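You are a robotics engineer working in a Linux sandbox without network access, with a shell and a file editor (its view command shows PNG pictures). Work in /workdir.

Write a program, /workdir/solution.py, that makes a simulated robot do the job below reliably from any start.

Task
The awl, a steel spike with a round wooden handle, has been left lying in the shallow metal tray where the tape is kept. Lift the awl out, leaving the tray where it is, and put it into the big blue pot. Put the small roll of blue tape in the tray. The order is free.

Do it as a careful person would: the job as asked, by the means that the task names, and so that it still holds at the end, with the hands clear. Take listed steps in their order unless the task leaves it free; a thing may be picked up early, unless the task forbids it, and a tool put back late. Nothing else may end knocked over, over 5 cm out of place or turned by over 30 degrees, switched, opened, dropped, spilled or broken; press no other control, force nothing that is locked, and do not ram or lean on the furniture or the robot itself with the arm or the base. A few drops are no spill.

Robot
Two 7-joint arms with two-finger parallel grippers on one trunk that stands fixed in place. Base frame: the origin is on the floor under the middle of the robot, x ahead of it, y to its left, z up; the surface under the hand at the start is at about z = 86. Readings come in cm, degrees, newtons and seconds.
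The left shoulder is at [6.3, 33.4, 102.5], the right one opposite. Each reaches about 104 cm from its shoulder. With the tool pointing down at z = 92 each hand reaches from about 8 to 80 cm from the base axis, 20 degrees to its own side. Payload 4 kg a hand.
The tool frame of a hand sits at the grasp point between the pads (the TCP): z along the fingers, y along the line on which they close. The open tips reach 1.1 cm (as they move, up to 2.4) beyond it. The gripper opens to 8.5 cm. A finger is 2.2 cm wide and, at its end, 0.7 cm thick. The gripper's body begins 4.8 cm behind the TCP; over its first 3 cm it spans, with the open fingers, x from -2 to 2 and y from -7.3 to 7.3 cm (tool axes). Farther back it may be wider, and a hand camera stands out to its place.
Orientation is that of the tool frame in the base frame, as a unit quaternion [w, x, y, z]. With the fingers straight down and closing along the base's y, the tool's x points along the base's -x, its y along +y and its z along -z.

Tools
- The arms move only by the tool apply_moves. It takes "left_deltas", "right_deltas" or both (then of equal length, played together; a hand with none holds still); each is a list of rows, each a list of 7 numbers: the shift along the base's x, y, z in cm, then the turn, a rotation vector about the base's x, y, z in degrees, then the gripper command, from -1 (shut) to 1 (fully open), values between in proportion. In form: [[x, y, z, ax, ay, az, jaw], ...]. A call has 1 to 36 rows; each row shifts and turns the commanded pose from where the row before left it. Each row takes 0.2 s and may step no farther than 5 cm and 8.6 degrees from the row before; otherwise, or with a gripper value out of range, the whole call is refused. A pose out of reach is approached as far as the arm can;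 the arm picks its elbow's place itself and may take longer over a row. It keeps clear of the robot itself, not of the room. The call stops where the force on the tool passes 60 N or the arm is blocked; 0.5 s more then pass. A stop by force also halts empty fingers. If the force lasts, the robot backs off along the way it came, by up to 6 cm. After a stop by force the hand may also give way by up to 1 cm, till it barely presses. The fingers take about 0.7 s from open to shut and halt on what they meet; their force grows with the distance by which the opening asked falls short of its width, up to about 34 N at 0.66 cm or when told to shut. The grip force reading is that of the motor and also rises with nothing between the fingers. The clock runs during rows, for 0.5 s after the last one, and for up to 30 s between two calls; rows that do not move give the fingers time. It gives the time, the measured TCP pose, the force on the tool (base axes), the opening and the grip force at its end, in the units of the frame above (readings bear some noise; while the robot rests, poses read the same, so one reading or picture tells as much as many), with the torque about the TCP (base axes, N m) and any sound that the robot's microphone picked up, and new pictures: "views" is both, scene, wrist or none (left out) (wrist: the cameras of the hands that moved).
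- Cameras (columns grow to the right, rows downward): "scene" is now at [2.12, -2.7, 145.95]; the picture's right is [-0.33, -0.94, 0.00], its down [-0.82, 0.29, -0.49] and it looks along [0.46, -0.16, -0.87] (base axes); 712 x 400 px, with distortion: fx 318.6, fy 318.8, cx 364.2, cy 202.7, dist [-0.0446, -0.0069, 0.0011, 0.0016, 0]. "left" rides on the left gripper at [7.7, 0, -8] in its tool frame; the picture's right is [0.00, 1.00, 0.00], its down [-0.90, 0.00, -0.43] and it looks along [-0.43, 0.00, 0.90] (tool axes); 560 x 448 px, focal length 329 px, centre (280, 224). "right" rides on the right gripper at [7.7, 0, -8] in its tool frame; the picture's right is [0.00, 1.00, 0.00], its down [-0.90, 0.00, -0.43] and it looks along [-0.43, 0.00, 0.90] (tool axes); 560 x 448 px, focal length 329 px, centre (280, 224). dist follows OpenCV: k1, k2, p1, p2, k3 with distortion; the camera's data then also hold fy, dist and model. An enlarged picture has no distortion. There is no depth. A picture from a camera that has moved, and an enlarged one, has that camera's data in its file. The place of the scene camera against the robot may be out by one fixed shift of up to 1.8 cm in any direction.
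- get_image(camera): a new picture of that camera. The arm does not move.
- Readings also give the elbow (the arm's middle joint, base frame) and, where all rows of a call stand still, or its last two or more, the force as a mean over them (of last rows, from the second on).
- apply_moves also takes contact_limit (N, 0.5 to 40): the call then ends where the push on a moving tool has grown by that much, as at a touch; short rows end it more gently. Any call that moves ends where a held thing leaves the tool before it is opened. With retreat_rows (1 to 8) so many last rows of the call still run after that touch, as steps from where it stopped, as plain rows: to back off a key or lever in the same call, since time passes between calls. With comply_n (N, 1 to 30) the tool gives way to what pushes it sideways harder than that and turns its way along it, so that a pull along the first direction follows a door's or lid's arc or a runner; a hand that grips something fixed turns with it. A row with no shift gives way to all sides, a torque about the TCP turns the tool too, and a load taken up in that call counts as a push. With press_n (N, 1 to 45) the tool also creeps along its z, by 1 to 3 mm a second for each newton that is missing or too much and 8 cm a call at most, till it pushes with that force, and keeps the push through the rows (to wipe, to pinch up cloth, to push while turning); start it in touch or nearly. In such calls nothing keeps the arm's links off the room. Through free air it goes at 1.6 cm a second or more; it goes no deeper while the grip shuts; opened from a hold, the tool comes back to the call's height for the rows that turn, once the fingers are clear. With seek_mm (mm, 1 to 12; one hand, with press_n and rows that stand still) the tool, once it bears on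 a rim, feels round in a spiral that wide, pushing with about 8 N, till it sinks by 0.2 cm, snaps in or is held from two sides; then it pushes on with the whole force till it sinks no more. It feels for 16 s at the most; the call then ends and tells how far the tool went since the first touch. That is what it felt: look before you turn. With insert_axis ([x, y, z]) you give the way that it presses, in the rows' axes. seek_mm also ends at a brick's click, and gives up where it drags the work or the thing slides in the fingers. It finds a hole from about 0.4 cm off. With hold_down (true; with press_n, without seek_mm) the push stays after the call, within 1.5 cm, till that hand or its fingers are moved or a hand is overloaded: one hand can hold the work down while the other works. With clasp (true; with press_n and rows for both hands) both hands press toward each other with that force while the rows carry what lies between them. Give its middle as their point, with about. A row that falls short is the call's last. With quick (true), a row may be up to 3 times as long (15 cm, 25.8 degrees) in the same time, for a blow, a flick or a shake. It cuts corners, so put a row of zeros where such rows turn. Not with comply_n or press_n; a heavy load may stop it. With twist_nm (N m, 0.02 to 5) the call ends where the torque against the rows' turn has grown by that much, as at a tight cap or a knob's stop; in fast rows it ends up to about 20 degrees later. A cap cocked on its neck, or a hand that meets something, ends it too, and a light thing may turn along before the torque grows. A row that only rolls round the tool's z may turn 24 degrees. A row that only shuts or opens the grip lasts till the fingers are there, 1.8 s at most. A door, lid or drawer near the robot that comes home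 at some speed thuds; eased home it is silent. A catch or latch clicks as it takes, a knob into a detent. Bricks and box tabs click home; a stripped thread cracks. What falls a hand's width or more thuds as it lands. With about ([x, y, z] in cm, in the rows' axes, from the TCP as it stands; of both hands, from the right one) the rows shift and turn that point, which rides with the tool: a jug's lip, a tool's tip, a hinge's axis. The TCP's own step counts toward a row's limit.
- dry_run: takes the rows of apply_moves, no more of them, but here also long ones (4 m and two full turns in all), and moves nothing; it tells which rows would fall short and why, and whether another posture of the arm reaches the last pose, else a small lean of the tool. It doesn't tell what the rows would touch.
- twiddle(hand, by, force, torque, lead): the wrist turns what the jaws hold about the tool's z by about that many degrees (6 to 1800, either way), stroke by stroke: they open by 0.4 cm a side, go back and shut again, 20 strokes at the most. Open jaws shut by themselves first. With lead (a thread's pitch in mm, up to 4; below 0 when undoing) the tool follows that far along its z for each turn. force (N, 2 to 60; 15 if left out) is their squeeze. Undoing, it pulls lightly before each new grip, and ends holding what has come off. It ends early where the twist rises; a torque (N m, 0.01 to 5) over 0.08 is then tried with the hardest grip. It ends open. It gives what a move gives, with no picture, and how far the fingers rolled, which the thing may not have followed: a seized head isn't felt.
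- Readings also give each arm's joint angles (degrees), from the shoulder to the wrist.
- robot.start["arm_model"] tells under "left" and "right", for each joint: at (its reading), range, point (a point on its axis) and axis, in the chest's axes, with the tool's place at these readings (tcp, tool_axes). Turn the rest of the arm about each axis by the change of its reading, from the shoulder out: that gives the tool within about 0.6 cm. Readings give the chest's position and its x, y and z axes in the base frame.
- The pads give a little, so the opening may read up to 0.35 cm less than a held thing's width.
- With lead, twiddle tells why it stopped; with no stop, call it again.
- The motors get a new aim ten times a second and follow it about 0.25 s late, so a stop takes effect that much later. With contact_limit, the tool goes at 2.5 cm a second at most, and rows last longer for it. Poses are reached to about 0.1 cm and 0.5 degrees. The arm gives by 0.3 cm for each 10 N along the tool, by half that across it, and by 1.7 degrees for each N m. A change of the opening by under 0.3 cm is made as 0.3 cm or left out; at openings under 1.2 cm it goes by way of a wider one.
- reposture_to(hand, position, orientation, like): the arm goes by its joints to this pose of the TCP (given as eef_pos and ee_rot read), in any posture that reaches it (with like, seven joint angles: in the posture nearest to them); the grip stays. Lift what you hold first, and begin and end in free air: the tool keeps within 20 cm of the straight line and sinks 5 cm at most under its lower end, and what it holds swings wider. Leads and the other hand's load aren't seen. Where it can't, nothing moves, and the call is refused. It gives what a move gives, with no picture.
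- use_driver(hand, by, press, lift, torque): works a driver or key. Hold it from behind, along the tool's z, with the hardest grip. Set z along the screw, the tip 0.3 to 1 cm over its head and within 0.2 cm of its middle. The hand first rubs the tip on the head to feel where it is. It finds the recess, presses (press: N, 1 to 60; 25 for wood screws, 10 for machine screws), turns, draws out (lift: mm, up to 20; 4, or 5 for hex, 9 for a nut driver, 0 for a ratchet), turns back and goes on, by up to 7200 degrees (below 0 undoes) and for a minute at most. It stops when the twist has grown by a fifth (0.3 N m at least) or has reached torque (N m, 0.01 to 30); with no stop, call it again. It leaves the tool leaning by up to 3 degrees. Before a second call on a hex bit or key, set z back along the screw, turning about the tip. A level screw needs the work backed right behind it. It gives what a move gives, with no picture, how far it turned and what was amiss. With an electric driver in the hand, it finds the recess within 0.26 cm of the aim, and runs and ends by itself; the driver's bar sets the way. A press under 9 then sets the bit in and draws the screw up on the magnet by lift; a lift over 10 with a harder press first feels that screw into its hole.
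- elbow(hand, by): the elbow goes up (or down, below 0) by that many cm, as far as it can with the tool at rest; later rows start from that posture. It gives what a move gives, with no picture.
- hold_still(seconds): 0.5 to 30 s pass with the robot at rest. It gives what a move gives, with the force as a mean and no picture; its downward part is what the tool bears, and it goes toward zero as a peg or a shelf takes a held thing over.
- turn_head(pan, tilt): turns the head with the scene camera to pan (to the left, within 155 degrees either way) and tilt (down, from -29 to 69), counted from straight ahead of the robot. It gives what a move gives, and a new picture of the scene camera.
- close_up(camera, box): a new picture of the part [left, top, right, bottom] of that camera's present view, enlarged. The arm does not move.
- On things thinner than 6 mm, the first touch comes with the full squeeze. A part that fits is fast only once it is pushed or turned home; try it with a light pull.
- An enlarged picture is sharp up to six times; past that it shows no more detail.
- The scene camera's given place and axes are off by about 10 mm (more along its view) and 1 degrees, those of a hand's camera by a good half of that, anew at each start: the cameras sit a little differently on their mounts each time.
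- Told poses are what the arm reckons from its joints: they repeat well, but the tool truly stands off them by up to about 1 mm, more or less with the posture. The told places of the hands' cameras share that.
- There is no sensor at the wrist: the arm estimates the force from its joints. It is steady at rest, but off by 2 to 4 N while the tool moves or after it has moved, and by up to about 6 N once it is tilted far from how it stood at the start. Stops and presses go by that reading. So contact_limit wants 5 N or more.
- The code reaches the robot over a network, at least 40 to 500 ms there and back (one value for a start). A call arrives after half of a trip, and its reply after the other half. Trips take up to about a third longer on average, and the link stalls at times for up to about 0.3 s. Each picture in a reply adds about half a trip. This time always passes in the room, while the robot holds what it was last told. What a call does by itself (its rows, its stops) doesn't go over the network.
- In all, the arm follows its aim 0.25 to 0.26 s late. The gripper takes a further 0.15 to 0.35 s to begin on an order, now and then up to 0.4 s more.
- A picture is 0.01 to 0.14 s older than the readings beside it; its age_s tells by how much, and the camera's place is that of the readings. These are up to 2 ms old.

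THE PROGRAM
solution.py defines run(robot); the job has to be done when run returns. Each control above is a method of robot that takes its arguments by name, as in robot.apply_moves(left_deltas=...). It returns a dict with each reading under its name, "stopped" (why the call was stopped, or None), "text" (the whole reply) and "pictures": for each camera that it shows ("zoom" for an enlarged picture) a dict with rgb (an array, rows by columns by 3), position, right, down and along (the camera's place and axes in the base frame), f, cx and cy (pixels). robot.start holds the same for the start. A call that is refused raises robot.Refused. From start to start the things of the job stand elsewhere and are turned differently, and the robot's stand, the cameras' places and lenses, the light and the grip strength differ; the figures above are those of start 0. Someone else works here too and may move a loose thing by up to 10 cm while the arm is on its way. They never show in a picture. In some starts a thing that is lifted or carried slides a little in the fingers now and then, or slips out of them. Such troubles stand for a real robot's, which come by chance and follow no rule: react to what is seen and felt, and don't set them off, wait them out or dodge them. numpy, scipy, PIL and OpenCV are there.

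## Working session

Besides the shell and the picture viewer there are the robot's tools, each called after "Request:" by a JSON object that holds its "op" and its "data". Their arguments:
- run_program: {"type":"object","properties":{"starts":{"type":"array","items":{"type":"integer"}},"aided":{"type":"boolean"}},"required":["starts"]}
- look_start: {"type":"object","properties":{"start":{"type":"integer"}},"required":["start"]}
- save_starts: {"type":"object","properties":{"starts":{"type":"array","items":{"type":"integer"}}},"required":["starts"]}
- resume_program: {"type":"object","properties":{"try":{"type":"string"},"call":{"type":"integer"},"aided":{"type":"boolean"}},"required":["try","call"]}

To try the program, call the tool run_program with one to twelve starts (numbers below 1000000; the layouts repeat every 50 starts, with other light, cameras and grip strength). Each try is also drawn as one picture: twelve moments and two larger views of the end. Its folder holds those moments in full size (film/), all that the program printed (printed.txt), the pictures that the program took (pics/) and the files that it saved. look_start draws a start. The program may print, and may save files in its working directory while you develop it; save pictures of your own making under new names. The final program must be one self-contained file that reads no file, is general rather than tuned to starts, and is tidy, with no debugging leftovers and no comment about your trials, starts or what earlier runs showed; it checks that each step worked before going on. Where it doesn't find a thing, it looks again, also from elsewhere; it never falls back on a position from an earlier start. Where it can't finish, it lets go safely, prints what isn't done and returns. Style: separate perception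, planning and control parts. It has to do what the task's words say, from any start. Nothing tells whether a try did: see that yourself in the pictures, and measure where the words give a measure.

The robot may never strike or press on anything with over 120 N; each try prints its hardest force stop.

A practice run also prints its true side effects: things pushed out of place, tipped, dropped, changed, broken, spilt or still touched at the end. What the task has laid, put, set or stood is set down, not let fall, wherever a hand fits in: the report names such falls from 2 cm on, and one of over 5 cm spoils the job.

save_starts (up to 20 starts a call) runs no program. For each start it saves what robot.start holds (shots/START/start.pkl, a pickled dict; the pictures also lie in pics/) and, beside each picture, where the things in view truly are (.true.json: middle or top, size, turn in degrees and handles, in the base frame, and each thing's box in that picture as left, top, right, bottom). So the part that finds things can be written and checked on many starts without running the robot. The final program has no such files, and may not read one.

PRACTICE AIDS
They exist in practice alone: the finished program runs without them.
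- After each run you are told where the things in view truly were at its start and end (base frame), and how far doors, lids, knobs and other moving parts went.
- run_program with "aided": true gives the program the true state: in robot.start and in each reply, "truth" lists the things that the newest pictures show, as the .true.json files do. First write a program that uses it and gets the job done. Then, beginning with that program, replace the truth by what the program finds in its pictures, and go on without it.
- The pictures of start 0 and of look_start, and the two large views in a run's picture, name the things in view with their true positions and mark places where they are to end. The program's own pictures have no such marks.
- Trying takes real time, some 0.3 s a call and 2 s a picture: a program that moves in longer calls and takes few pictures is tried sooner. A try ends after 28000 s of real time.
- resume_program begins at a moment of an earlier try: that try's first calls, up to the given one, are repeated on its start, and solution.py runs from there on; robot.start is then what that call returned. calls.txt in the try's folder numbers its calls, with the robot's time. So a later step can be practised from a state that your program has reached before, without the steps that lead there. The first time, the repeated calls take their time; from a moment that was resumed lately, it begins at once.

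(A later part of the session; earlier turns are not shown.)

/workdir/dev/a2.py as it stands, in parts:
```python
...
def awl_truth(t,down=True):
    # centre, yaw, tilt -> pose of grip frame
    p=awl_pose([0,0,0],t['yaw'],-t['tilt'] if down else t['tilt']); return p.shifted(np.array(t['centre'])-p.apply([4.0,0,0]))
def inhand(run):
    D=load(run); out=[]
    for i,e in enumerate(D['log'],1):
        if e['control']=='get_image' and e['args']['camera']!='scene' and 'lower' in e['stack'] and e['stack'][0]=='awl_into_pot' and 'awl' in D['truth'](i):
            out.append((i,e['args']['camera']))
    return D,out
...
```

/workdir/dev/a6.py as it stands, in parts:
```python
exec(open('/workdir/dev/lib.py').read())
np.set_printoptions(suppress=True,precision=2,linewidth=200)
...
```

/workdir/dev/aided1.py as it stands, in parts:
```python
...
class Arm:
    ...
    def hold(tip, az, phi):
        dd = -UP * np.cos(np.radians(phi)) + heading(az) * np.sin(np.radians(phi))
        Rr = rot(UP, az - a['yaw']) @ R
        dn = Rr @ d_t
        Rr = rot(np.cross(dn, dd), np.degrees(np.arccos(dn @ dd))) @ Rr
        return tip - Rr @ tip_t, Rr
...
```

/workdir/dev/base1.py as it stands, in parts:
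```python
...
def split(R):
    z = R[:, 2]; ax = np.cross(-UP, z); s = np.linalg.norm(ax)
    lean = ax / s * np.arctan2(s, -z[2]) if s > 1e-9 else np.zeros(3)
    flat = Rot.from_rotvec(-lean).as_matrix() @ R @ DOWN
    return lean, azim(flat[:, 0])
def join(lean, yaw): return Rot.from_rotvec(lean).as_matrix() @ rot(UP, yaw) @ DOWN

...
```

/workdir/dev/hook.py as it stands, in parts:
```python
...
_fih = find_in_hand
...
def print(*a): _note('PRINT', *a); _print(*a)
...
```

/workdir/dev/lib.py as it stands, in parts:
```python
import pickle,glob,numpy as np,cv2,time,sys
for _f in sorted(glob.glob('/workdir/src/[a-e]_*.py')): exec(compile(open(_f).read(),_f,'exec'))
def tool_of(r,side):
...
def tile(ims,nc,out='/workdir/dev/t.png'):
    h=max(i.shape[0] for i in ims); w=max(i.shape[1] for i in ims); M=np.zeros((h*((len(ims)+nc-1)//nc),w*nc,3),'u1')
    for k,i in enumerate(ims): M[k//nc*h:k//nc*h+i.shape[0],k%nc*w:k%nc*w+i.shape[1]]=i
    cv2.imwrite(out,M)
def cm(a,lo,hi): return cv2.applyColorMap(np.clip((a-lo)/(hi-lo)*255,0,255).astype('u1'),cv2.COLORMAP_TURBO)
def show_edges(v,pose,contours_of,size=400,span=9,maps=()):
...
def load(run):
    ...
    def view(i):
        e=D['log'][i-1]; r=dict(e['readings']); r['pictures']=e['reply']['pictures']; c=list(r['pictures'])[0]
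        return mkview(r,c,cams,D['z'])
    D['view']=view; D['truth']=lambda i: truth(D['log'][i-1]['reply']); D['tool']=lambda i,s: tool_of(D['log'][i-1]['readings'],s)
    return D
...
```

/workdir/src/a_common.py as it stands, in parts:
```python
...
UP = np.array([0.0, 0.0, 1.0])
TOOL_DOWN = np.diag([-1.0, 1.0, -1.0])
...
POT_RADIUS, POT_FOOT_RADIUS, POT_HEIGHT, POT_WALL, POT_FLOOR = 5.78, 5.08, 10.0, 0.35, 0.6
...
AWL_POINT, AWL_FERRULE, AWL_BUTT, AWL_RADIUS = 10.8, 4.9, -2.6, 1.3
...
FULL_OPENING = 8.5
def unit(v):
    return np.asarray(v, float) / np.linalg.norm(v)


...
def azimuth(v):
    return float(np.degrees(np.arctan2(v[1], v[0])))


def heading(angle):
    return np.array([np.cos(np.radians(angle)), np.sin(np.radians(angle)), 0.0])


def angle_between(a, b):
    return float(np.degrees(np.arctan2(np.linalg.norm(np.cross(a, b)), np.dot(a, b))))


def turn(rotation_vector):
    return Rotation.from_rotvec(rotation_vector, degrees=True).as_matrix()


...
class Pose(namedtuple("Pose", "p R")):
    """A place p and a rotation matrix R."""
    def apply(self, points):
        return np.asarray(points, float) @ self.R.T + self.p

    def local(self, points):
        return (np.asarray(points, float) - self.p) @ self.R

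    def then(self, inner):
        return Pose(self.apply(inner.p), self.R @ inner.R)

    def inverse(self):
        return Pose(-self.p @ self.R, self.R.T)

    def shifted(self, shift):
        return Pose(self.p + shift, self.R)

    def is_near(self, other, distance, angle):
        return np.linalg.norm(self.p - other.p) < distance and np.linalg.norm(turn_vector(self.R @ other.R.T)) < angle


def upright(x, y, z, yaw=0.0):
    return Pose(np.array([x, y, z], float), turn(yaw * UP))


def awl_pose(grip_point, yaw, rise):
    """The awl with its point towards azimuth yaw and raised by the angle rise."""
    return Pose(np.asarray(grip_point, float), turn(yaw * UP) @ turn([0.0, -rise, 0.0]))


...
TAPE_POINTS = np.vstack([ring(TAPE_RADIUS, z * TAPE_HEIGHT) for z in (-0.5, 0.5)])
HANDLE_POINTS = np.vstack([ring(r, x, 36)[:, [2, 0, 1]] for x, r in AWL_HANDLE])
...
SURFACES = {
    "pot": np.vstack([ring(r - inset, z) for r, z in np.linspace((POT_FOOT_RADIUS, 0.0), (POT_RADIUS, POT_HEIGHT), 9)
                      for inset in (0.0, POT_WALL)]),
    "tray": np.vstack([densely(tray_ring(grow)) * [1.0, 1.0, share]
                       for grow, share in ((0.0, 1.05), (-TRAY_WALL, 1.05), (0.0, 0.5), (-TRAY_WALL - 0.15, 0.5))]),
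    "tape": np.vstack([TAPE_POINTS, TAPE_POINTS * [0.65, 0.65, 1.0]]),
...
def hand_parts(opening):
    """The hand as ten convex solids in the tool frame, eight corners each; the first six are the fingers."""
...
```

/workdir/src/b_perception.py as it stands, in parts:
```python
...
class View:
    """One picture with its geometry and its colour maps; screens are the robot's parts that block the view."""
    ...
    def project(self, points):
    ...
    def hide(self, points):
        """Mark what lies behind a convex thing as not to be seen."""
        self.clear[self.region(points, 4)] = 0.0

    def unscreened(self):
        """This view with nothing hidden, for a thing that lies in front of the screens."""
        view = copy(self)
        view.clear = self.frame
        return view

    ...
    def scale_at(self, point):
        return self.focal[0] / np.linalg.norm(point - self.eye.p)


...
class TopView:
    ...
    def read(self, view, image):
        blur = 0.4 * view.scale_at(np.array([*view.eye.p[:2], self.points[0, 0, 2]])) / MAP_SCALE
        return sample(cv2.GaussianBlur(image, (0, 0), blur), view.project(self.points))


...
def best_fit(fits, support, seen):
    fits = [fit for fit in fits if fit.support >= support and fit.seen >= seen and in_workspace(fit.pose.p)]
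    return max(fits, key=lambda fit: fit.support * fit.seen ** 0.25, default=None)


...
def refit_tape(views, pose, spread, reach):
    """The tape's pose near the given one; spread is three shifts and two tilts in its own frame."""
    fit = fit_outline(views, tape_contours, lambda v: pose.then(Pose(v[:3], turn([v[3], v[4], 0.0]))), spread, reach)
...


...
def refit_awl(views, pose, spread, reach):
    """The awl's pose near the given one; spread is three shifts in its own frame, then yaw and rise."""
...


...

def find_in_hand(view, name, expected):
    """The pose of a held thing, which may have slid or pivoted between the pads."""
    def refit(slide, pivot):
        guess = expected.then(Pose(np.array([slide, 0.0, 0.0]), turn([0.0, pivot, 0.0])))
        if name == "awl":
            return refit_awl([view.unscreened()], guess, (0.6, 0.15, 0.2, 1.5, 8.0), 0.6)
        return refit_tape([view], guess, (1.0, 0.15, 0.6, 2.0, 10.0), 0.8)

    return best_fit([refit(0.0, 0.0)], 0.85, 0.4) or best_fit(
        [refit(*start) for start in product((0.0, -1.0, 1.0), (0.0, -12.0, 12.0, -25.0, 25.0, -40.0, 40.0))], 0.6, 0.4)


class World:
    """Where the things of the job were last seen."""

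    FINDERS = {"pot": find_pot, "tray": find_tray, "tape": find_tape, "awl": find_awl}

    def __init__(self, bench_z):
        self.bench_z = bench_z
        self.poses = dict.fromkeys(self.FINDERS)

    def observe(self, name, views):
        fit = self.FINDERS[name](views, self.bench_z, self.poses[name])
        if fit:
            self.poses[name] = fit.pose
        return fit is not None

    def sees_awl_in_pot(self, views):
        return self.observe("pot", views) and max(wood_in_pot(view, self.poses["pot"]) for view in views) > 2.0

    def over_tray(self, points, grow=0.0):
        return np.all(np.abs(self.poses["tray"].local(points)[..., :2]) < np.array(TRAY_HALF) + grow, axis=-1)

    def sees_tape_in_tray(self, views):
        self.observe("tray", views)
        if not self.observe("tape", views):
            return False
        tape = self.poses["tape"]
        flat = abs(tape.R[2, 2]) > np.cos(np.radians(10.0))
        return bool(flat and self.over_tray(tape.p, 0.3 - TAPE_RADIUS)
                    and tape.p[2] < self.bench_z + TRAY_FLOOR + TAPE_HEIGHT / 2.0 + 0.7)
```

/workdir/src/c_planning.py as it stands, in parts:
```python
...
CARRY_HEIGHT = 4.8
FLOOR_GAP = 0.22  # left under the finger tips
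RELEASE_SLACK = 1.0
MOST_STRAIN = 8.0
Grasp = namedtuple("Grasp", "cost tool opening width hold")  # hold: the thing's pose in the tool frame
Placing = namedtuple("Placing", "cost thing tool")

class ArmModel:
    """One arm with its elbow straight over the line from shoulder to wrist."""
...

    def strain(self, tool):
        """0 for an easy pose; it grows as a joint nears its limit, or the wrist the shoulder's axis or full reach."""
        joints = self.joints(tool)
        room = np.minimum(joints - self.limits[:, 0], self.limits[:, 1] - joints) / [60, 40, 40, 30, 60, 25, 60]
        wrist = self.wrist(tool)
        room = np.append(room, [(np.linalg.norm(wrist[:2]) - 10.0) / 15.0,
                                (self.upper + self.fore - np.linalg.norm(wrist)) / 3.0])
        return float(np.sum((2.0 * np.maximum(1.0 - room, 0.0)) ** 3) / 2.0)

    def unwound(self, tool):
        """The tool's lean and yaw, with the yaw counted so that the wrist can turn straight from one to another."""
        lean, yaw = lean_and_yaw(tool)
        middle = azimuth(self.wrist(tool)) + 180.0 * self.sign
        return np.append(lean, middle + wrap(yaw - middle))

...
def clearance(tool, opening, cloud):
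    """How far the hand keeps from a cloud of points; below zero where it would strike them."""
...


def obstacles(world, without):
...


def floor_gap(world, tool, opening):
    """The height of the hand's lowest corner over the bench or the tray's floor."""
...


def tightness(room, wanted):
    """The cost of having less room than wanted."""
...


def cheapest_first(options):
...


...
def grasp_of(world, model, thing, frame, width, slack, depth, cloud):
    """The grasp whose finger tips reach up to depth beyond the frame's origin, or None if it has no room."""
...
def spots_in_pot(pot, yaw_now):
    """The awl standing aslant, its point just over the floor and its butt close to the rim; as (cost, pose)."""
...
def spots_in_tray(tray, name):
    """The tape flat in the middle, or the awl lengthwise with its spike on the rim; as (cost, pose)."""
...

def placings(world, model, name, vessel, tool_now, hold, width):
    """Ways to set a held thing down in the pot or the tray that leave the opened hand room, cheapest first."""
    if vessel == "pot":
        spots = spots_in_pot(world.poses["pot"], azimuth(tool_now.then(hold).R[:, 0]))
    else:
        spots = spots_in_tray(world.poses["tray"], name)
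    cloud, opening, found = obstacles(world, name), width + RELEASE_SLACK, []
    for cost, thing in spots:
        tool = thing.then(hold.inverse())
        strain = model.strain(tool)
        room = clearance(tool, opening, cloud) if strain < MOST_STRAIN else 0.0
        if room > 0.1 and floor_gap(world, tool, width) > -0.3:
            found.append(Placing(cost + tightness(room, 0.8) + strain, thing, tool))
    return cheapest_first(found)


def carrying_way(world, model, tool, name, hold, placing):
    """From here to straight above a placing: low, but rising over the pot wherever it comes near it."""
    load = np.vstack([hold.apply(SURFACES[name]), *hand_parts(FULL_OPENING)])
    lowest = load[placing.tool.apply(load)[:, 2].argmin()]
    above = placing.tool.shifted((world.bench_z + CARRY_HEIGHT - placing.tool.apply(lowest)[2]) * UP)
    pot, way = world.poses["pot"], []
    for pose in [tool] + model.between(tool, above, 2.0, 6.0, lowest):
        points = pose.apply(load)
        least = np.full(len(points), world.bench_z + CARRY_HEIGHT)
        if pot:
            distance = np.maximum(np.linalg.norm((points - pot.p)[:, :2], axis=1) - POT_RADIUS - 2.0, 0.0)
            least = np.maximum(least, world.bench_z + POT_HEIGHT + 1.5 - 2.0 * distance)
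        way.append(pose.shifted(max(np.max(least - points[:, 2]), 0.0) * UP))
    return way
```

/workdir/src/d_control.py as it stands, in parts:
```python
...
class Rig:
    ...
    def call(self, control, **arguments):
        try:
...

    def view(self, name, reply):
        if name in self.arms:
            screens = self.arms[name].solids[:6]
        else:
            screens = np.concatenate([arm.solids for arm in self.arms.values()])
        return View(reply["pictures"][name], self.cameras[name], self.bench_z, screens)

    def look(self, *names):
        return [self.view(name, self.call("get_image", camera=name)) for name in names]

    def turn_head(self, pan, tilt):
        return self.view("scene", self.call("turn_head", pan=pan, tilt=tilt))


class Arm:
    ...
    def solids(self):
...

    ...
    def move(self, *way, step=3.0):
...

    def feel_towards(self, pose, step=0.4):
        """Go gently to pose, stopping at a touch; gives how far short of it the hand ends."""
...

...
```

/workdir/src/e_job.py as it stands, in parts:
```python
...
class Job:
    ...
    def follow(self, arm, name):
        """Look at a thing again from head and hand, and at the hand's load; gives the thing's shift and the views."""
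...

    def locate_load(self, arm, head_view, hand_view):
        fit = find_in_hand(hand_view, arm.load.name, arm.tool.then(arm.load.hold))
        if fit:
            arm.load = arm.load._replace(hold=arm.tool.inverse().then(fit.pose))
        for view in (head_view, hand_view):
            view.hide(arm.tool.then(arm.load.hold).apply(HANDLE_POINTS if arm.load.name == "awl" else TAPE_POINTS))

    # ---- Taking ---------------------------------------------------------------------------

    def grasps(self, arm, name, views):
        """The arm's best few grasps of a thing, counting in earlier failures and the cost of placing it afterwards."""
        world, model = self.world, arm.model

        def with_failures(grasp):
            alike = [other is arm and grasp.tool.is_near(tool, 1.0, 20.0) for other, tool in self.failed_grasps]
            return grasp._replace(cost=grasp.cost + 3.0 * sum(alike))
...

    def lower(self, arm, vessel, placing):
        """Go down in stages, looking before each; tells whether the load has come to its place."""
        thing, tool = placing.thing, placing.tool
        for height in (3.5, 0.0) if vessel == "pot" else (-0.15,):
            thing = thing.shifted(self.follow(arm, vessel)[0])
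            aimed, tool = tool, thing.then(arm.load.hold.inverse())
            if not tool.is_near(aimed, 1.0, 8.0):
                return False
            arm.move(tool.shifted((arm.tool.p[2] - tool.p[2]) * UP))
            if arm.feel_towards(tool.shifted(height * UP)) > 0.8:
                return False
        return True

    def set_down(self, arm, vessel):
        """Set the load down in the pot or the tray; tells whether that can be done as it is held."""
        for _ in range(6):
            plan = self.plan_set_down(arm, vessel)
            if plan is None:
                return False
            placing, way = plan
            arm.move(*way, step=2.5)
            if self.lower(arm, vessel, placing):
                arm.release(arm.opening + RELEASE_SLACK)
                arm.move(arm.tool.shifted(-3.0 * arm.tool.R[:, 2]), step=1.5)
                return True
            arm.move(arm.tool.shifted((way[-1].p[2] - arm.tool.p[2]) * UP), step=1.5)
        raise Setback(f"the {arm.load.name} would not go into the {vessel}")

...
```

View /workdir/dev/t.png

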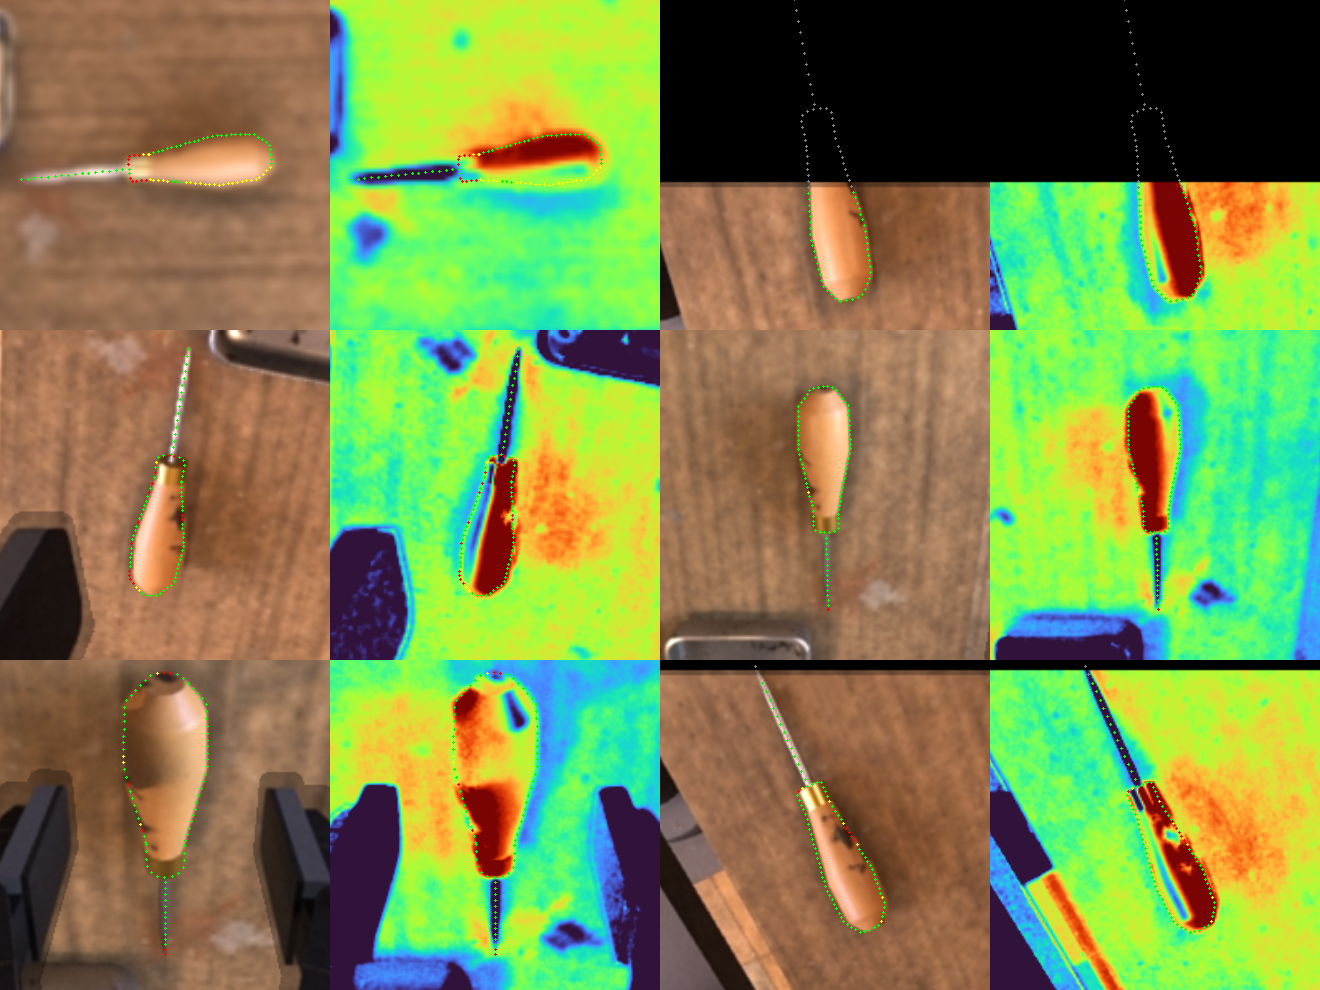

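```bash
cd /workdir && python3 - <<'EOF'
def sub(f,a,b,n=1):
    s=open(f).read(); assert s.count(a)>=1,(f,a); assert n==0 or s.count(a)==n,(f,a,s.count(a)); open(f,'w').write(s.replace(a,b))
def between(f,a,b,new):
    s=open(f).read(); i=s.index(a); j=s.index(b,i) if b else len(s); open(f,'w').write(s[:i]+new+s[j:])
A,B,C,D,E=['/workdir/src/'+x for x in ('a_common.py','b_perception.py','c_planning.py','d_control.py','e_job.py')]
between(B,"def find_in_hand","class World",'''def find_in_hand(head_view, hand_view, name, expected):
    """The pose of a held thing, which may have slid or pivoted between the pads."""
    def refit(slide, pivot):
        guess = expected.then(Pose(np.array([slide, 0.0, 0.0]), turn([0.0, pivot, 0.0])))
        if name == "awl":
            return refit_awl([head_view, hand_view.unscreened()], guess, (0.6, 0.15, 0.3, 1.5, 8.0), 0.6)
        return refit_tape([head_view, hand_view], guess, (1.0, 0.15, 0.6, 2.0, 10.0), 0.8)

    return best_fit([refit(0.0, 0.0)], 0.85, 0.4) or best_fit(
        [refit(*start) for start in product((0.0, 1.0), (0.0, 10.0, -10.0, 20.0, -20.0, 30.0, -35.0, 42.0, 55.0))], 0.65, 0.4)


''')
sub(C,"FLOOR_GAP = 0.22","FLOOR_GAP = 0.15")
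sub(C,'Placing = namedtuple("Placing", "cost thing tool")','Placing = namedtuple("Placing", "cost thing tool stages")  # stages: the shifts from which, in turn, it is approached')
between(C,"    def strain(","    def unwound",'''    def strain(self, tool):
        """0 for an easy pose; it grows near the joints' limits, the shoulder's axis, full reach and the other arm."""
        joints, wrist = self.joints(tool), self.wrist(tool)
        across = max(-self.sign * tool.p[1], -self.sign * (wrist + self.shoulder)[1])
        room = np.minimum(joints - self.limits[:, 0], self.limits[:, 1] - joints) / [60, 40, 40, 30, 60, 25, 60]
        room = np.append(room, [(np.linalg.norm(wrist[:2]) - 10.0) / 15.0,
                                (self.upper + self.fore - np.linalg.norm(wrist)) / 3.0, (22.0 - across) / 10.0])
        return float(np.sum((2.0 * np.maximum(1.0 - room, 0.0)) ** 3) / 2.0)

''')
between(C,"def placings(",None,'''def placings(world, model, name, vessel, tool_now, hold, width):
    """Ways to set a held thing down in the pot or the tray that leave the opened hand room, cheapest first."""
    if vessel == "pot":
        spots = spots_in_pot(world.poses["pot"], azimuth(tool_now.then(hold).R[:, 0]))
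    else:
        spots = spots_in_tray(world.poses["tray"], name)
    cloud, opening, found = obstacles(world, name), width + RELEASE_SLACK, []
    for cost, thing in spots:
        tool = thing.then(hold.inverse())
        strain = model.strain(tool)
        room = clearance(tool, opening, cloud) if strain < MOST_STRAIN else 0.0
        if room > 0.1 and floor_gap(world, tool, width) > -0.3:
            stages = [3.5 * UP - heading(azimuth(thing.R[:, 0])), np.zeros(3)] if vessel == "pot" else [-0.15 * UP]
            found.append(Placing(cost + tightness(room, 0.8) + strain, thing, tool, stages))
    return cheapest_first(found)


def droop_arc(awl):
    """Where the point of a held awl would pass if it slid a little and swung down."""
    return [awl.p + (AWL_POINT + 0.7) * unit((1.0 - share) * awl.R[:, 0] - share * UP) for share in np.linspace(0, 1, 7)]


def carrying_way(world, model, tool, name, hold, placing):
    """From here to straight above a placing: low, but wherever it nears the pot too high to catch on it."""
    load = np.vstack([hold.apply(SURFACES[name]), *hand_parts(FULL_OPENING)])
    end = placing.tool.shifted(placing.stages[0])
    lowest = load[end.apply(load)[:, 2].argmin()]
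    end = end.shifted((world.bench_z + CARRY_HEIGHT - end.apply(lowest)[2]) * UP)
    pot, way = world.poses["pot"], []
    for pose in [tool] + model.between(tool, end, 2.0, 6.0, lowest):
        points = pose.apply(load)
        lift = max(world.bench_z + CARRY_HEIGHT - points[:, 2].min(), 0.0)
        if pot:
            points = pot.local(np.vstack([points, *(droop_arc(pose.then(hold)) if name == "awl" else [])]))
            distance = np.maximum(np.linalg.norm(points[:, :2], axis=1) - POT_RADIUS - 2.0, 0.0)
            lift = max(lift, np.max(POT_HEIGHT + 1.0 - 2.0 * distance - points[:, 2]))
        way.append(pose.shifted(lift * UP))
    return way
''')
between(D,"    def view(self","    def look(self",'''    def view(self, name, reply):
        if name in self.arms:
            screens = self.arms[name].solids[:6]
        else:
            screens = np.concatenate([arm.solids for arm in self.arms.values()])
        return View(reply["pictures"].get("zoom") or reply["pictures"][name], self.cameras[name], self.bench_z, screens)

''')
sub(D,"    def turn_head(",'''    def zoom(self, head_view, point, reach):
        """An enlarged head view of what lies within reach of a point."""
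        half, size = reach * head_view.scale_at(point), np.array(head_view.clear.shape[::-1])
        middle = np.clip(head_view.project(point), half, size - half)
        box = [int(edge) for edge in (*(middle - half), *(middle + half))]
        return self.view("scene", self.call("close_up", camera="scene", box=box))

    def turn_head(''')
between(E,"    def locate_load","    # ---- Taking",'''    def locate_load(self, arm, head_view, hand_view):
        """See how the load sits in the fingers now, and screen off what it hides."""
        name, expected = arm.load.name, arm.tool.then(arm.load.hold)
        fit = find_in_hand(self.rig.zoom(head_view, expected.p - 3.0 * UP, 11.0), hand_view, name, expected)
        if fit:
            arm.load = arm.load._replace(hold=arm.tool.inverse().then(fit.pose))
        for view in (head_view, hand_view):
            view.hide(arm.tool.then(arm.load.hold).apply(HANDLE_POINTS if name == "awl" else TAPE_POINTS))

''')
between(E,"    def lower(","    def set_down",'''    def lower(self, arm, vessel, placing):
        """Go down in stages, looking before each; tells whether the load has come to its place."""
        thing, tool = placing.thing, placing.tool
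        for number, stage in enumerate(placing.stages):
            thing = thing.shifted(self.follow(arm, vessel)[0])
            aimed, tool = tool, thing.then(arm.load.hold.inverse())
            if not tool.is_near(aimed, 1.0, 8.0):
                return False
            target = tool.shifted(stage)
            if number == 0:
                arm.move(target.shifted((arm.tool.p[2] - target.p[2]) * UP))
            if arm.feel_towards(target) > (2.0 if number else 0.8):
                return False
        return True

''')
sub('/workdir/dev/hook.py',"def find_in_hand(view, name, expected):\n    fit = _fih(view,","def find_in_hand(head, view, name, expected):\n    fit = _fih(head, view,")
sub('/workdir/dev/lib.py',"""c=list(r['pictures'])[0]
        return""","""c=list(r['pictures'])[0]
        if c=='zoom': c=e['args']['camera']; r['pictures']={c:r['pictures']['zoom']}
        return""")
EOF
dev/build.sh dev/hook.py
```

```text
1397 solution.py
```

Request:
{"op": "run_program", "data": {"starts": [10,12,15], "aided": true}}

```text
start 10: the program ran to its end; ended at 110 s after 78 calls; force stops 0; side effects: none; picture: runs/010_start10/film.png
truly, at the start (base frame, cm): awl middle [39.6, 2.0, 88.1], turned -91.0 degrees; slop pot middle [37.4, -18.4, 91.0], turned -131.0 degrees; insulating tape middle [49.9, 18.1, 86.9], turned -11.0 degrees; scrap tray top [39.0, 5.0, 86.4], turned -90.0 degrees; scrap tray middle [39.0, 5.0, 87.1], turned -90.0 degrees; wire brush middle [54.6, -2.0, 87.8], turned -87.0 degrees; mixing cup middle [62.0, -36.0, 89.0], turned -90.0 degrees; stirring stick middle [59.0, -46.0, 86.1], turned -15.0 degrees; middle bench drawer middle [45.1, -1.0, 73.9], slid to 0.0 (shut 0.0, open 33.0); sponge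 middle [70.0, 19.0, 87.6]
truly, at the end (base frame, cm): awl middle [37.3, -18.2, 91.2], turned -88.0 degrees; slop pot middle [37.4, -18.4, 91.0], turned -131.0 degrees; insulating tape middle [39.0, 4.9, 87.3], turned -41.0 degrees; scrap tray top [39.0, 5.0, 86.4], turned -90.0 degrees; foam offcut middle [51.0, 61.0, 86.5], turned -90.0 degrees; foam offcut middle [55.0, 56.9, 86.5], turned -90.0 degrees; stirring stick middle [59.0, -46.0, 86.1], turned -15.0 degrees; mixing cup middle [62.0, -36.0, 89.0], turned -90.0 degrees; water jug middle [62.0, -62.0, 93.2], turned 10.0 degrees; foam offcut middle [55.0, 65.0, 86.5], turned -90.0 degrees; left bench drawer middle [45.1, 47.7, 73.9], slid to 0.0 (shut 0.0, open 33.0); right bench drawer middle [45.1, -49.7, 73.9], slid to 0.0 (shut 0.0, open 33.0); sand pot middle [66.5, 42.5, 89.0], turned -90.0 degrees
truly, parts that move: middle bench drawer slides from 0 (shut) to 330 (open) mm: 0 at the start, 0 to 0 on the way, 0 at the end; left bench drawer slides from 0 (shut) to 330 (open) mm: 0 at the start, 0 to 0 on the way, 0 at the end; right bench drawer slides from 0 (shut) to 330 (open) mm: 0 at the start, 0 to 0 on the way, 0 at the end
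Done: the awl is in the pot and the tape lies in the tray.

start 12: the program ran to its end; ended at 96 s after 78 calls; force stops 0; side effects: none; picture: runs/010_start12/film.png
truly, at the start (base frame, cm): awl middle [39.6, 2.0, 88.1], turned -91.0 degrees; slop pot middle [48.2, -27.0, 91.0], turned -128.0 degrees; insulating tape middle [28.4, 19.0, 86.9], turned -160.0 degrees; scrap tray top [39.0, 5.0, 86.4], turned -90.0 degrees; scrap tray middle [39.0, 5.0, 87.1], turned -90.0 degrees; wire brush middle [54.6, -2.0, 87.8], turned -87.0 degrees; mixing cup middle [62.0, -36.0, 89.0], turned -90.0 degrees; sponge middle [70.0, 19.0, 87.6]; stirring stick middle [59.0, -46.0, 86.1], turned -15.0 degrees; sand pot middle [66.5, 42.5, 89.0], turned -90.0 degrees; blue mop brush middle [71.4, 1.0, 86.8], turned -86.0 degrees
truly, at the end (base frame, cm): awl middle [48.1, -27.0, 91.2], turned -91.0 degrees; slop pot middle [48.2, -27.2, 91.0], turned -128.0 degrees; insulating tape middle [39.0, 4.9, 87.3], turned -145.0 degrees; scrap tray top [39.0, 5.0, 86.4], turned -90.0 degrees; foam offcut middle [51.0, 61.0, 86.5], turned -90.0 degrees; foam offcut middle [55.0, 56.9, 86.5], turned -90.0 degrees; stirring stick middle [59.0, -46.0, 86.1], turned -15.0 degrees; mixing cup middle [62.0, -36.0, 89.0], turned -90.0 degrees; water jug middle [62.0, -62.0, 93.2], turned 10.0 degrees; foam offcut middle [55.0, 65.0, 86.5], turned -90.0 degrees; left bench drawer middle [45.1, 47.7, 73.9], slid to 0.0 (shut 0.0, open 33.0); right bench drawer middle [45.1, -49.7, 73.9], slid to 0.0 (shut 0.0, open 33.0); sand pot middle [66.5, 42.5, 89.0], turned -90.0 degrees
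truly, parts that move: left bench drawer slides from 0 (shut) to 330 (open) mm: 0 at the start, 0 to 0 on the way, 0 at the end; right bench drawer slides from 0 (shut) to 330 (open) mm: 0 at the start, 0 to 0 on the way, 0 at the end; middle bench drawer slides from 0 (shut) to 330 (open) mm: 0 at the start, 0 to 0 on the way, 0 at the end
Done: the awl is in the pot and the tape lies in the tray.

start 15: the program ran to its end; ended at 104 s after 78 calls; force stops 0; side effects: none; picture: runs/010_start15/film.png
truly, at the start (base frame, cm): awl middle [39.6, 7.0, 88.1], turned -91.0 degrees; slop pot middle [30.5, -35.0, 91.0], turned -172.0 degrees; insulating tape middle [50.5, 22.1, 86.9], turned -106.0 degrees; scrap tray top [39.0, 10.0, 86.4], turned -90.0 degrees; scrap tray middle [39.0, 10.0, 87.1], turned -90.0 degrees; mixing cup middle [62.0, -31.0, 89.0], turned -90.0 degrees; wire brush middle [54.6, 3.0, 87.8], turned -87.0 degrees; stirring stick middle [59.0, -41.0, 86.1], turned -15.0 degrees
truly, at the end (base frame, cm): awl middle [30.5, -35.0, 91.1], turned -95.0 degrees; slop pot middle [30.5, -35.1, 91.0], turned -172.0 degrees; insulating tape middle [38.9, 9.9, 87.3], turned -127.0 degrees; scrap tray top [39.0, 10.0, 86.4], turned -90.0 degrees; water jug middle [62.0, -57.0, 93.2], turned 10.0 degrees; stirring stick middle [59.0, -41.0, 86.1], turned -15.0 degrees; foam offcut middle [51.0, 66.0, 86.5], turned -90.0 degrees; foam offcut middle [55.0, 61.9, 86.5], turned -90.0 degrees; right bench drawer middle [45.1, -44.7, 73.9], slid to 0.0 (shut 0.0, open 33.0); mixing cup middle [62.0, -31.0, 89.0], turned -90.0 degrees; left bench drawer middle [45.1, 52.7, 73.9], slid to 0.0 (shut 0.0, open 33.0);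 scrap tray middle [39.0, 10.0, 87.1], turned -90.0 degrees; sand pot middle [66.5, 47.5, 89.0], turned -90.0 degrees
truly, parts that move: middle bench drawer slides from 0 (shut) to 330 (open) mm: 0 at the start, 0 to 0 on the way, 0 at the end; left bench drawer slides from 0 (shut) to 330 (open) mm: 0 at the start, 0 to 0 on the way, 0 at the end; right bench drawer slides from 0 (shut) to 330 (open) mm: 0 at the start, 0 to 0 on the way, 0 at the end
Done: the awl is in the pot and the tape lies in the tray.
```

```bash
cd /workdir && python3 dev/sum.py 010; cat > dev/a11.py <<'EOF'
exec(open('/workdir/dev/a2.py').read().split("if __name__")[0])
for run in sorted(glob.glob('/workdir/runs/0[01][089]_*')):
    run=run.split('/')[-1]; D,L=inhand(run)
    g=[(i,e) for i,e in enumerate(D['log'],1) if e['stack'][-1]=='set_opening' and 'release' not in e['stack']]
    s=' '.join('%s:z%.2f w%.2f f%.0f'%(e['stack'][0][:1],e['readings'][k+'_eef_pos'][2],e['readings'][k+'_gripper_width'],e['readings'][k+'_finger_force']) for i,e in g for k in ['left' if 'left_deltas' in e['args'] else 'right'])
    i,sd=L[0]; h=D['tool'](i,sd).inverse().then(awl_truth(D['truth'](i)['awl']))
    print(run,s,h.p,round(np.degrees(np.arctan2(h.R[2,0],h.R[0,0]))))
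D=load('010_start12'); i=[i for i,e in enumerate(D['log'],1) if e['control']=='close_up']; p=D['log'][i[0]-1]['reply']['pictures']; print(i,p.keys(),{k:(v if k!='rgb' else v.shape) for k,v in p['zoom'].items()}); print({k:v for k,v in D['log'][i[0]-3]['reply']['pictures']['scene'].items() if k!='rgb'})
ims=[]
for k in i[:2]:
    v=D['view'](k); ims+=show_edges(v,awl_truth(D['truth'](k)['awl']),awl_contours,size=500,span=11,maps=[cm(v.woodiness,-.6,.6)])
tile(ims,2)
EOF
python3 dev/a11.py
```

```text
010_start10 78 z86.06 pot0.88 tray0.78 tape0.94 awl0.88 | 70:STOP(lower) stopped in row 11 (left hand): the force on the to
010_start12 78 z86.07 pot0.96 tray0.79 tape0.94 awl0.85 | 36:slid awl [0.67, 0.03, -0.33] [-0.0, 1.0, 2.0]
010_start15 78 z86.01 pot0.88 tray0.68 tape0.96 awl0.8 | 36:slid awl [0.01, -0.02, -0.46] [0.0, -3.0, 0.0]
008_start0 a:z89.16 w2.57 f34 t:z88.04 w6.00 f33 [-0.15  0.02  1.59] 166
008_start1 a:z89.34 w2.56 f22 t:z88.05 w6.21 f22 [-0.55  0.05  1.47] 161
008_start2 a:z89.21 w2.56 f25 t:z88.10 w6.12 f25 [-0.17  0.02  1.38] 166
008_start3 a:z89.24 w2.55 f36 t:z88.07 w6.16 f36 [-0.2   0.07  1.63] 167
008_start4 a:z88.99 w2.55 f34 t:z87.94 w6.20 f35 [-0.09 -0.06  1.42] 168
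008_start6 a:z89.10 w2.55 f23 t:z87.87 w6.08 f23 [-0.13 -0.02  1.53] 167
008_start7 a:z89.29 w2.57 f39 t:z88.02 w6.21 f38 [-0.38 -0.06  1.59] 166
008_start8 a:z89.13 w2.56 f25 [-0.15 -0.02  1.53] 166
009_start10 a:z89.25 w2.55 f28 a:z89.17 w2.55 f28 a:z89.15 w2.55 f27 t:z88.05 w6.08 f28 [-0.11  0.    1.72] 138
009_start11 a:z89.23 w2.55 f38 t:z88.11 w6.04 f38 [-0.1   0.01  1.58] 166
009_start12 a:z89.24 w2.56 f36 t:z88.09 w6.14 f36 [-0.26 -0.03  2.15] 145
009_start13 a:z89.22 w2.55 f20 t:z88.03 w6.21 f21 [-0.13 -0.05  1.7 ] 167
009_start14 a:z89.06 w2.55 f24 t:z88.09 w6.16 f24 [-0.3  -0.01  1.38] 168
009_start15 a:z89.13 w2.57 f39 a:z88.60 w2.57 f39 a:z88.67 w2.57 f40 a:z89.05 w2.57 f39 t:z87.97 w6.21 f39 [-1.81 -0.18  0.26] 114
009_start16 a:z89.09 w2.55 f21 t:z87.98 w6.08 f22 [-0.31  0.    1.44] 167
009_start17 a:z89.21 w2.56 f40 t:z88.27 w6.08 f40 t:z88.11 w6.16 f40 [0.02 0.03 1.61] 166
009_start8 a:z89.14 w2.56 f24 t:z88.08 w6.21 f24 [-0.18 -0.06  1.48] 167
009_start9 a:z89.18 w2.55 f23 t:z87.97 w6.08 f22 [-0.14  0.    1.53] 167
010_start10 a:z89.21 w2.55 f28 t:z88.09 w6.08 f27 [-0.23 -0.01  1.71] 167
010_start12 a:z89.09 w2.56 f36 t:z88.04 w6.14 f36 [-0.86  0.05  1.56] 165
010_start15 a:z89.28 w2.57 f39 t:z87.99 w6.21 f39 [-0.23 -0.01  1.45] -179
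[36, 41, 68] dict_keys(['zoom']) {'position': array([  3.94,  -0.02, 147.31]), 'right': array([-0., -1.,  0.]), 'down': array([-0.79,  0.  , -0.61]), 'along': array([ 0.61, -0.  , -0.79]), 'f': 1121.3, 'cx': -71.6, 'cy': 381.8, 'age_s': 0.048, 'rgb': (398, 712, 3)}
{'position': array([  3.94,  -0.02, 147.31]), 'right': array([-0., -1.,  0.]), 'down': array([-0.79,  0.  , -0.61]), 'along': array([ 0.61, -0.  , -0.79]), 'f': 307.8, 'cx': 364.2, 'cy': 202.7, 'fy': 308.0, 'dist': array([-0.04, -0.01,  0.  ,  0.  ,  0.  ]), 'model': 'radial', 'age_s': 0.032}
```

View /workdir/dev/t.png

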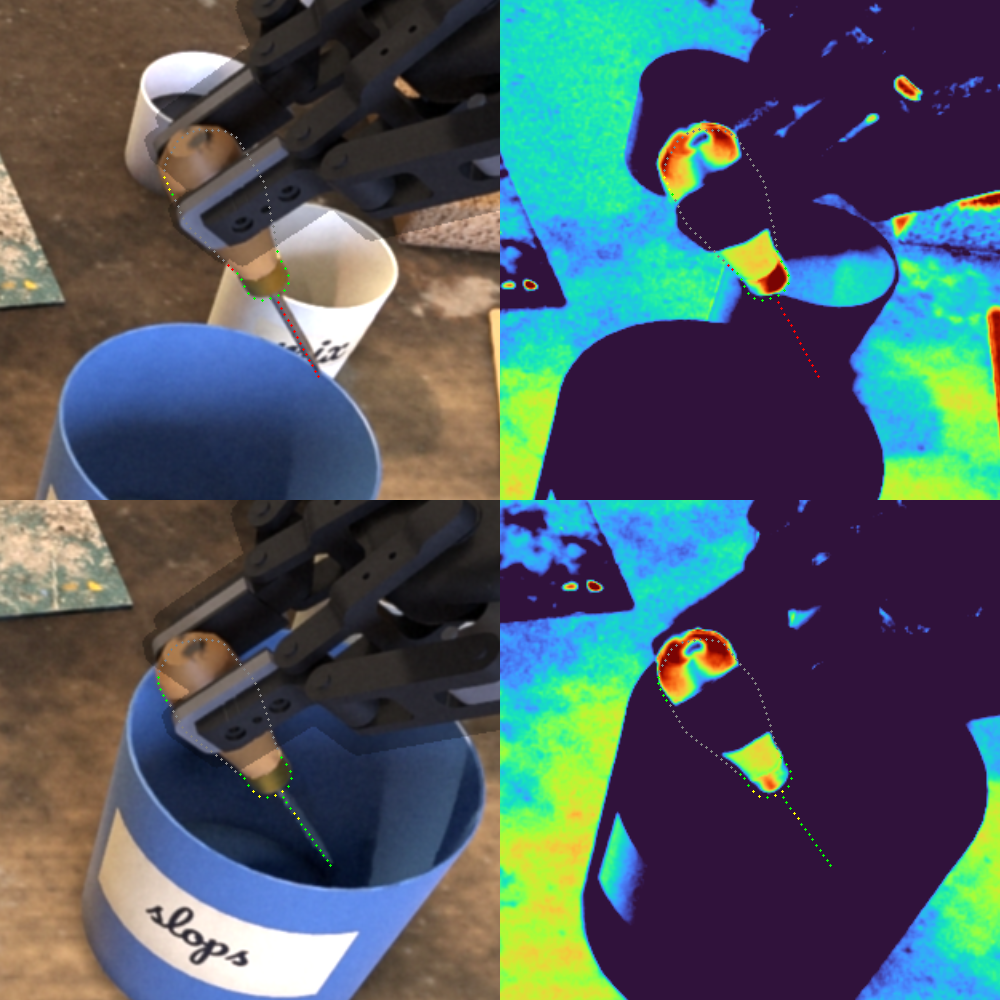

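```bash
cd /workdir && cat > dev/a12.py <<'EOF'
exec(open('/workdir/dev/a2.py').read().split("if __name__")[0])
for run in sorted(glob.glob('/workdir/runs/0[01][09]_*')):
    run=run.split('/')[-1]; D=load(run)
    for i,e in enumerate(D['log'],1):
        if e['stack'][-2:]==['grip','feel_towards'] and e['stack'][0][0]=='a':
            k='left' if 'left_deltas' in e['args'] else 'right'; T0=D['tool'](i-1,k); tgt=T0.p+np.sum(e['args'][k+'_deltas'],0)[:3]; T=D['tool'](i+1,k)
            n=[x for j,x in D['notes'] if j<i and x.startswith('find awl 2')][-1]
            low=T.apply(hand_parts(2.6))[...,2].min()
            print(run,'z%.2f'%D['z'],'target',tgt,'miss',T.p-tgt,'tilt %.1f'%angle_between(-UP,T.R[:,2]),'lowest %.2f'%low,n[12:35],np.round(e['readings'][k+'_ft_force'],1))
            break
D=load('010_start10'); print(D['log'][69]['reply']['text'][:600])
EOF
python3 dev/a12.py
```

```text
009_start10 z86.05 target [39.43  6.4  89.19] miss [-0.03  0.    0.06] tilt 17.1 lowest 86.72 [39.62, 6.08, 87.92], ' [ 0.3 -2.  -0.9]
009_start11 z86.01 target [34.41  1.54 89.16] miss [-0.04 -0.01  0.07] tilt 18.6 lowest 86.70 [34.6, 1.06, 87.73], 'x [0.5 0.7 2.3]
009_start12 z86.03 target [39.48  6.62 89.17] miss [-0.01  0.    0.07] tilt 16.9 lowest 86.71 [39.67, 6.29, 87.94], ' [-1.4 -0.1 -0.2]
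009_start13 z86.05 target [39.41  6.67 89.2 ] miss [-0.04 -0.01  0.02] tilt 18.7 lowest 86.69 [39.61, 6.22, 87.78], ' [-1.3 -2.   2.8]
009_start14 z85.95 target [44.36  6.56 89.09] miss [-0.03  0.03 -0.03] tilt 17.5 lowest 86.54 [44.56, 6.19, 87.74], ' [-0.2 -0.6 -0.7]
009_start15 z85.98 target [39.39 11.63 89.18] miss [-0.   -0.02 -0.05] tilt 16.4 lowest 86.60 [39.59, 11.34, 87.91],  [-0.7 -0.4  2. ]
009_start16 z85.96 target [44.44  6.58 89.1 ] miss [-0.06  0.13 -0.01] tilt 17.8 lowest 86.56 [44.63, 6.22, 87.83], ' [0.6 0.  0.6]
009_start17 z86.04 target [34.37  6.71 89.19] miss [-0.04 -0.11  0.02] tilt 19.4 lowest 86.67 [34.56, 6.24, 87.78], ' [ 0.  -0.6 -0.5]
009_start8 z86.00 target [34.36  1.59 89.15] miss [ 0.01 -0.03 -0.01] tilt 18.0 lowest 86.61 [34.55, 1.21, 87.76], ' [ 0.4 -1.3  0.4]
009_start9 z86.01 target [34.37  1.59 89.16] miss [-0.05  0.01  0.02] tilt 18.8 lowest 86.65 [34.56, 1.14, 87.81], ' [-0.2  0.   1.8]
010_start10 z86.06 target [39.63  6.41 89.13] miss [0.03 0.02 0.08] tilt 17.3 lowest 86.68 [39.63, 6.11, 87.9], 'x [-0.4 -0.4  0.8]
010_start12 z86.07 target [39.66  6.6  89.14] miss [-0.01  0.01 -0.05] tilt 17.3 lowest 86.56 [39.65, 6.28, 87.92], ' [-1.4  0.6 -0.3]
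010_start15 z86.01 target [39.63 11.38 89.21] miss [ 0.05 -0.04  0.07] tilt 3.7 lowest 86.91 [39.63, 11.31, 88.07],  [ 0.3 -0.1  1.7]
time: 97.3
left_eef_pos: [39.22, 4.91, 88.49]
left_ee_rot: [-0.002, 1.0, 0.003, 0.001]
left_ft_force: [1.5, -0.7, 2.4]
left_wrist_torque: [-0.03, 0.41, -0.15]
left_gripper_width: 6.08
left_finger_force: 27.5
left_joint angles: [40.4, 27.7, 0.3, 102.5, 0.0, 49.9, -40.5]
left_elbow: [21.19, 20.73, 139.71]
right_eef_pos: [29.98, -44.03, 114.09]
right_ee_rot: [-0.001, 0.906, 0.423, 0.002]
right_ft_force: [2.2, 0.1, -2.6]
right_wrist_torque: [0.06, 0.31, 0.05]
right_gripper_width: 8.51
right_finger_force: 0.1
right_joint angles: [-7.4, -7.6, 14.8, 95.9, 1.8, 91.4, 72.1]
right_elbow: [0.61, -32.89, 
```

```bash
cd /workdir && cat dev/t7.py | head -30; cat > dev/a13.py <<'EOF'
exec(open('/workdir/dev/lib.py').read())
import json
np.set_printoptions(suppress=True,precision=2,linewidth=200)
D=load('010_start10'); m=ArmModel(D['start'],'right')
pots=[(24.8,-38.6,34,0),(38.2,-21.5,34,0),(34.1,-46.5,34,0),(48.2,-27,39,5),(53.7,-35.2,44,5),(43.4,-16.6,44,5),(30.5,-35,39,10),(30,-12,39,10),(50,-10,44,10)]
FLOOR_GAP=0.05
for lean in (13,6,0,-7):
    out=[]
    for px,py,tx,ty in pots:
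        w=World(86.0); awl=awl_pose([tx+.6,ty+1.1,87.7],-91,7.2); w.poses.update(pot=upright(px,py,86),tray=upright(tx,ty,86,90),awl=awl)
        frame=awl.then(Pose(np.array([0.25,0,0]),turn([0,-lean,0])@TOOL_DOWN))
        g=grasp_of(w,m,awl,frame,2.6,0.55,1.4,obstacles(w,'awl'))
        pl=placings(w,m,'awl','pot',g.tool,g.hold,2.6)[0]
        out.append('%.1f/%d/%.1f/%.1f'%(pl.cost,90+np.degrees(np.arcsin(pl.thing.R[2,0])),clearance(pl.tool,3.6,obstacles(w,'awl')),m.strain(pl.tool)))
    print(lean,g.hold.p,round(g.cost,2),*out)
EOF
python3 dev/a13.py
```

```text
from t2 import *
np.set_printoptions(suppress=True,precision=1,linewidth=200)
log,z,cams=load('/workdir/runs/006_start2/log.pkl'); st=log[0][2]
M={s:ArmModel(st,s) for s in('left','right')}
print(M['left'].shoulder,M['left'].upper,M['left'].fore,M['left'].hand)
for n,t,r in log:
    s='left' if 'tape' in t or 'tray' in t else 'right'
    if t in('cal','look awl','hover awl','lift awl','over pot','in pot','look tape','over tray'): print(t,M[s].joints(tool_of(r,s)),np.array(r[s+'_joint angles']),round(M[s].strain(tool_of(r,s)),2))
for k in range(30):
    st=pickle.load(open(f'/workdir/shots/{k}/start.pkl','rb'))
    import json
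    T={}
    for f in glob.glob(f'/workdir/shots/{k}/pics/*.true.json'):
        j=json.load(open(f)); T.update({t['name']:t for t in (j if isinstance(j,list) else j.get('things',[])) if 'centre' in t})
    if not all(n in T for n in('awl','slop pot','scrap tray','insulating tape')): continue
    w=World(86.); w.poses.update(pot=upright(*T['slop pot']['centre'][:2],86),tray=upright(*T['scrap tray']['centre'][:2],86,-90),tape=upright(*T['insulating tape']['centre']),awl=awl_pose(awl_true(T['awl']),-91,7.2))
    t0=time.time(); m=M['right']; g=awl_grasps(w,m)[0]; t1=time.time()
    pl=placings(w,m,'awl','pot',g.tool,g.hold,g.width); t2=time.time(); p=pl[0]
    tg=tape_grasps(w,M['left'],[])[0]; w.poses['awl']=None; tp=placings(w,M['left'],'tape','tray',tg.tool,tg.hold,6.2)[0]
    print(k,'pot',w.poses['pot'].p[:2],'awl c%.1f'%g.cost,g.tool.p,m.unwound(g.tool),'op %.1f'%g.opening,'| put c%.1f az %.0f slant %.0f room %.2f'%(p.cost,azimuth(p.thing.R[:,0]),angle_between(-UP,p.thing.R[:,0]),clearance(p.tool,3.6,w.poses['pot'].apply(SURFACES['pot']))),'| tape c%.1f yaw %.0f z %.2f put c%.1f yaw %.0f'%(tg.cost,M['left'].unwound(tg.tool)[3],tg.tool.p[2],tp.cost,M['left'].unwound(tp.tool)[3]),'%.1f %.1fs'%(t1-t0,t2-t1))Traceback (most recent call last):
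  File "/workdir/dev/a13.py", line 13, in <module>
    pl=placings(w,m,'awl','pot',g.tool,g.hold,2.6)[0]
                                ^^^^^^
AttributeError: 'NoneType' object has no attribute 'tool'
```

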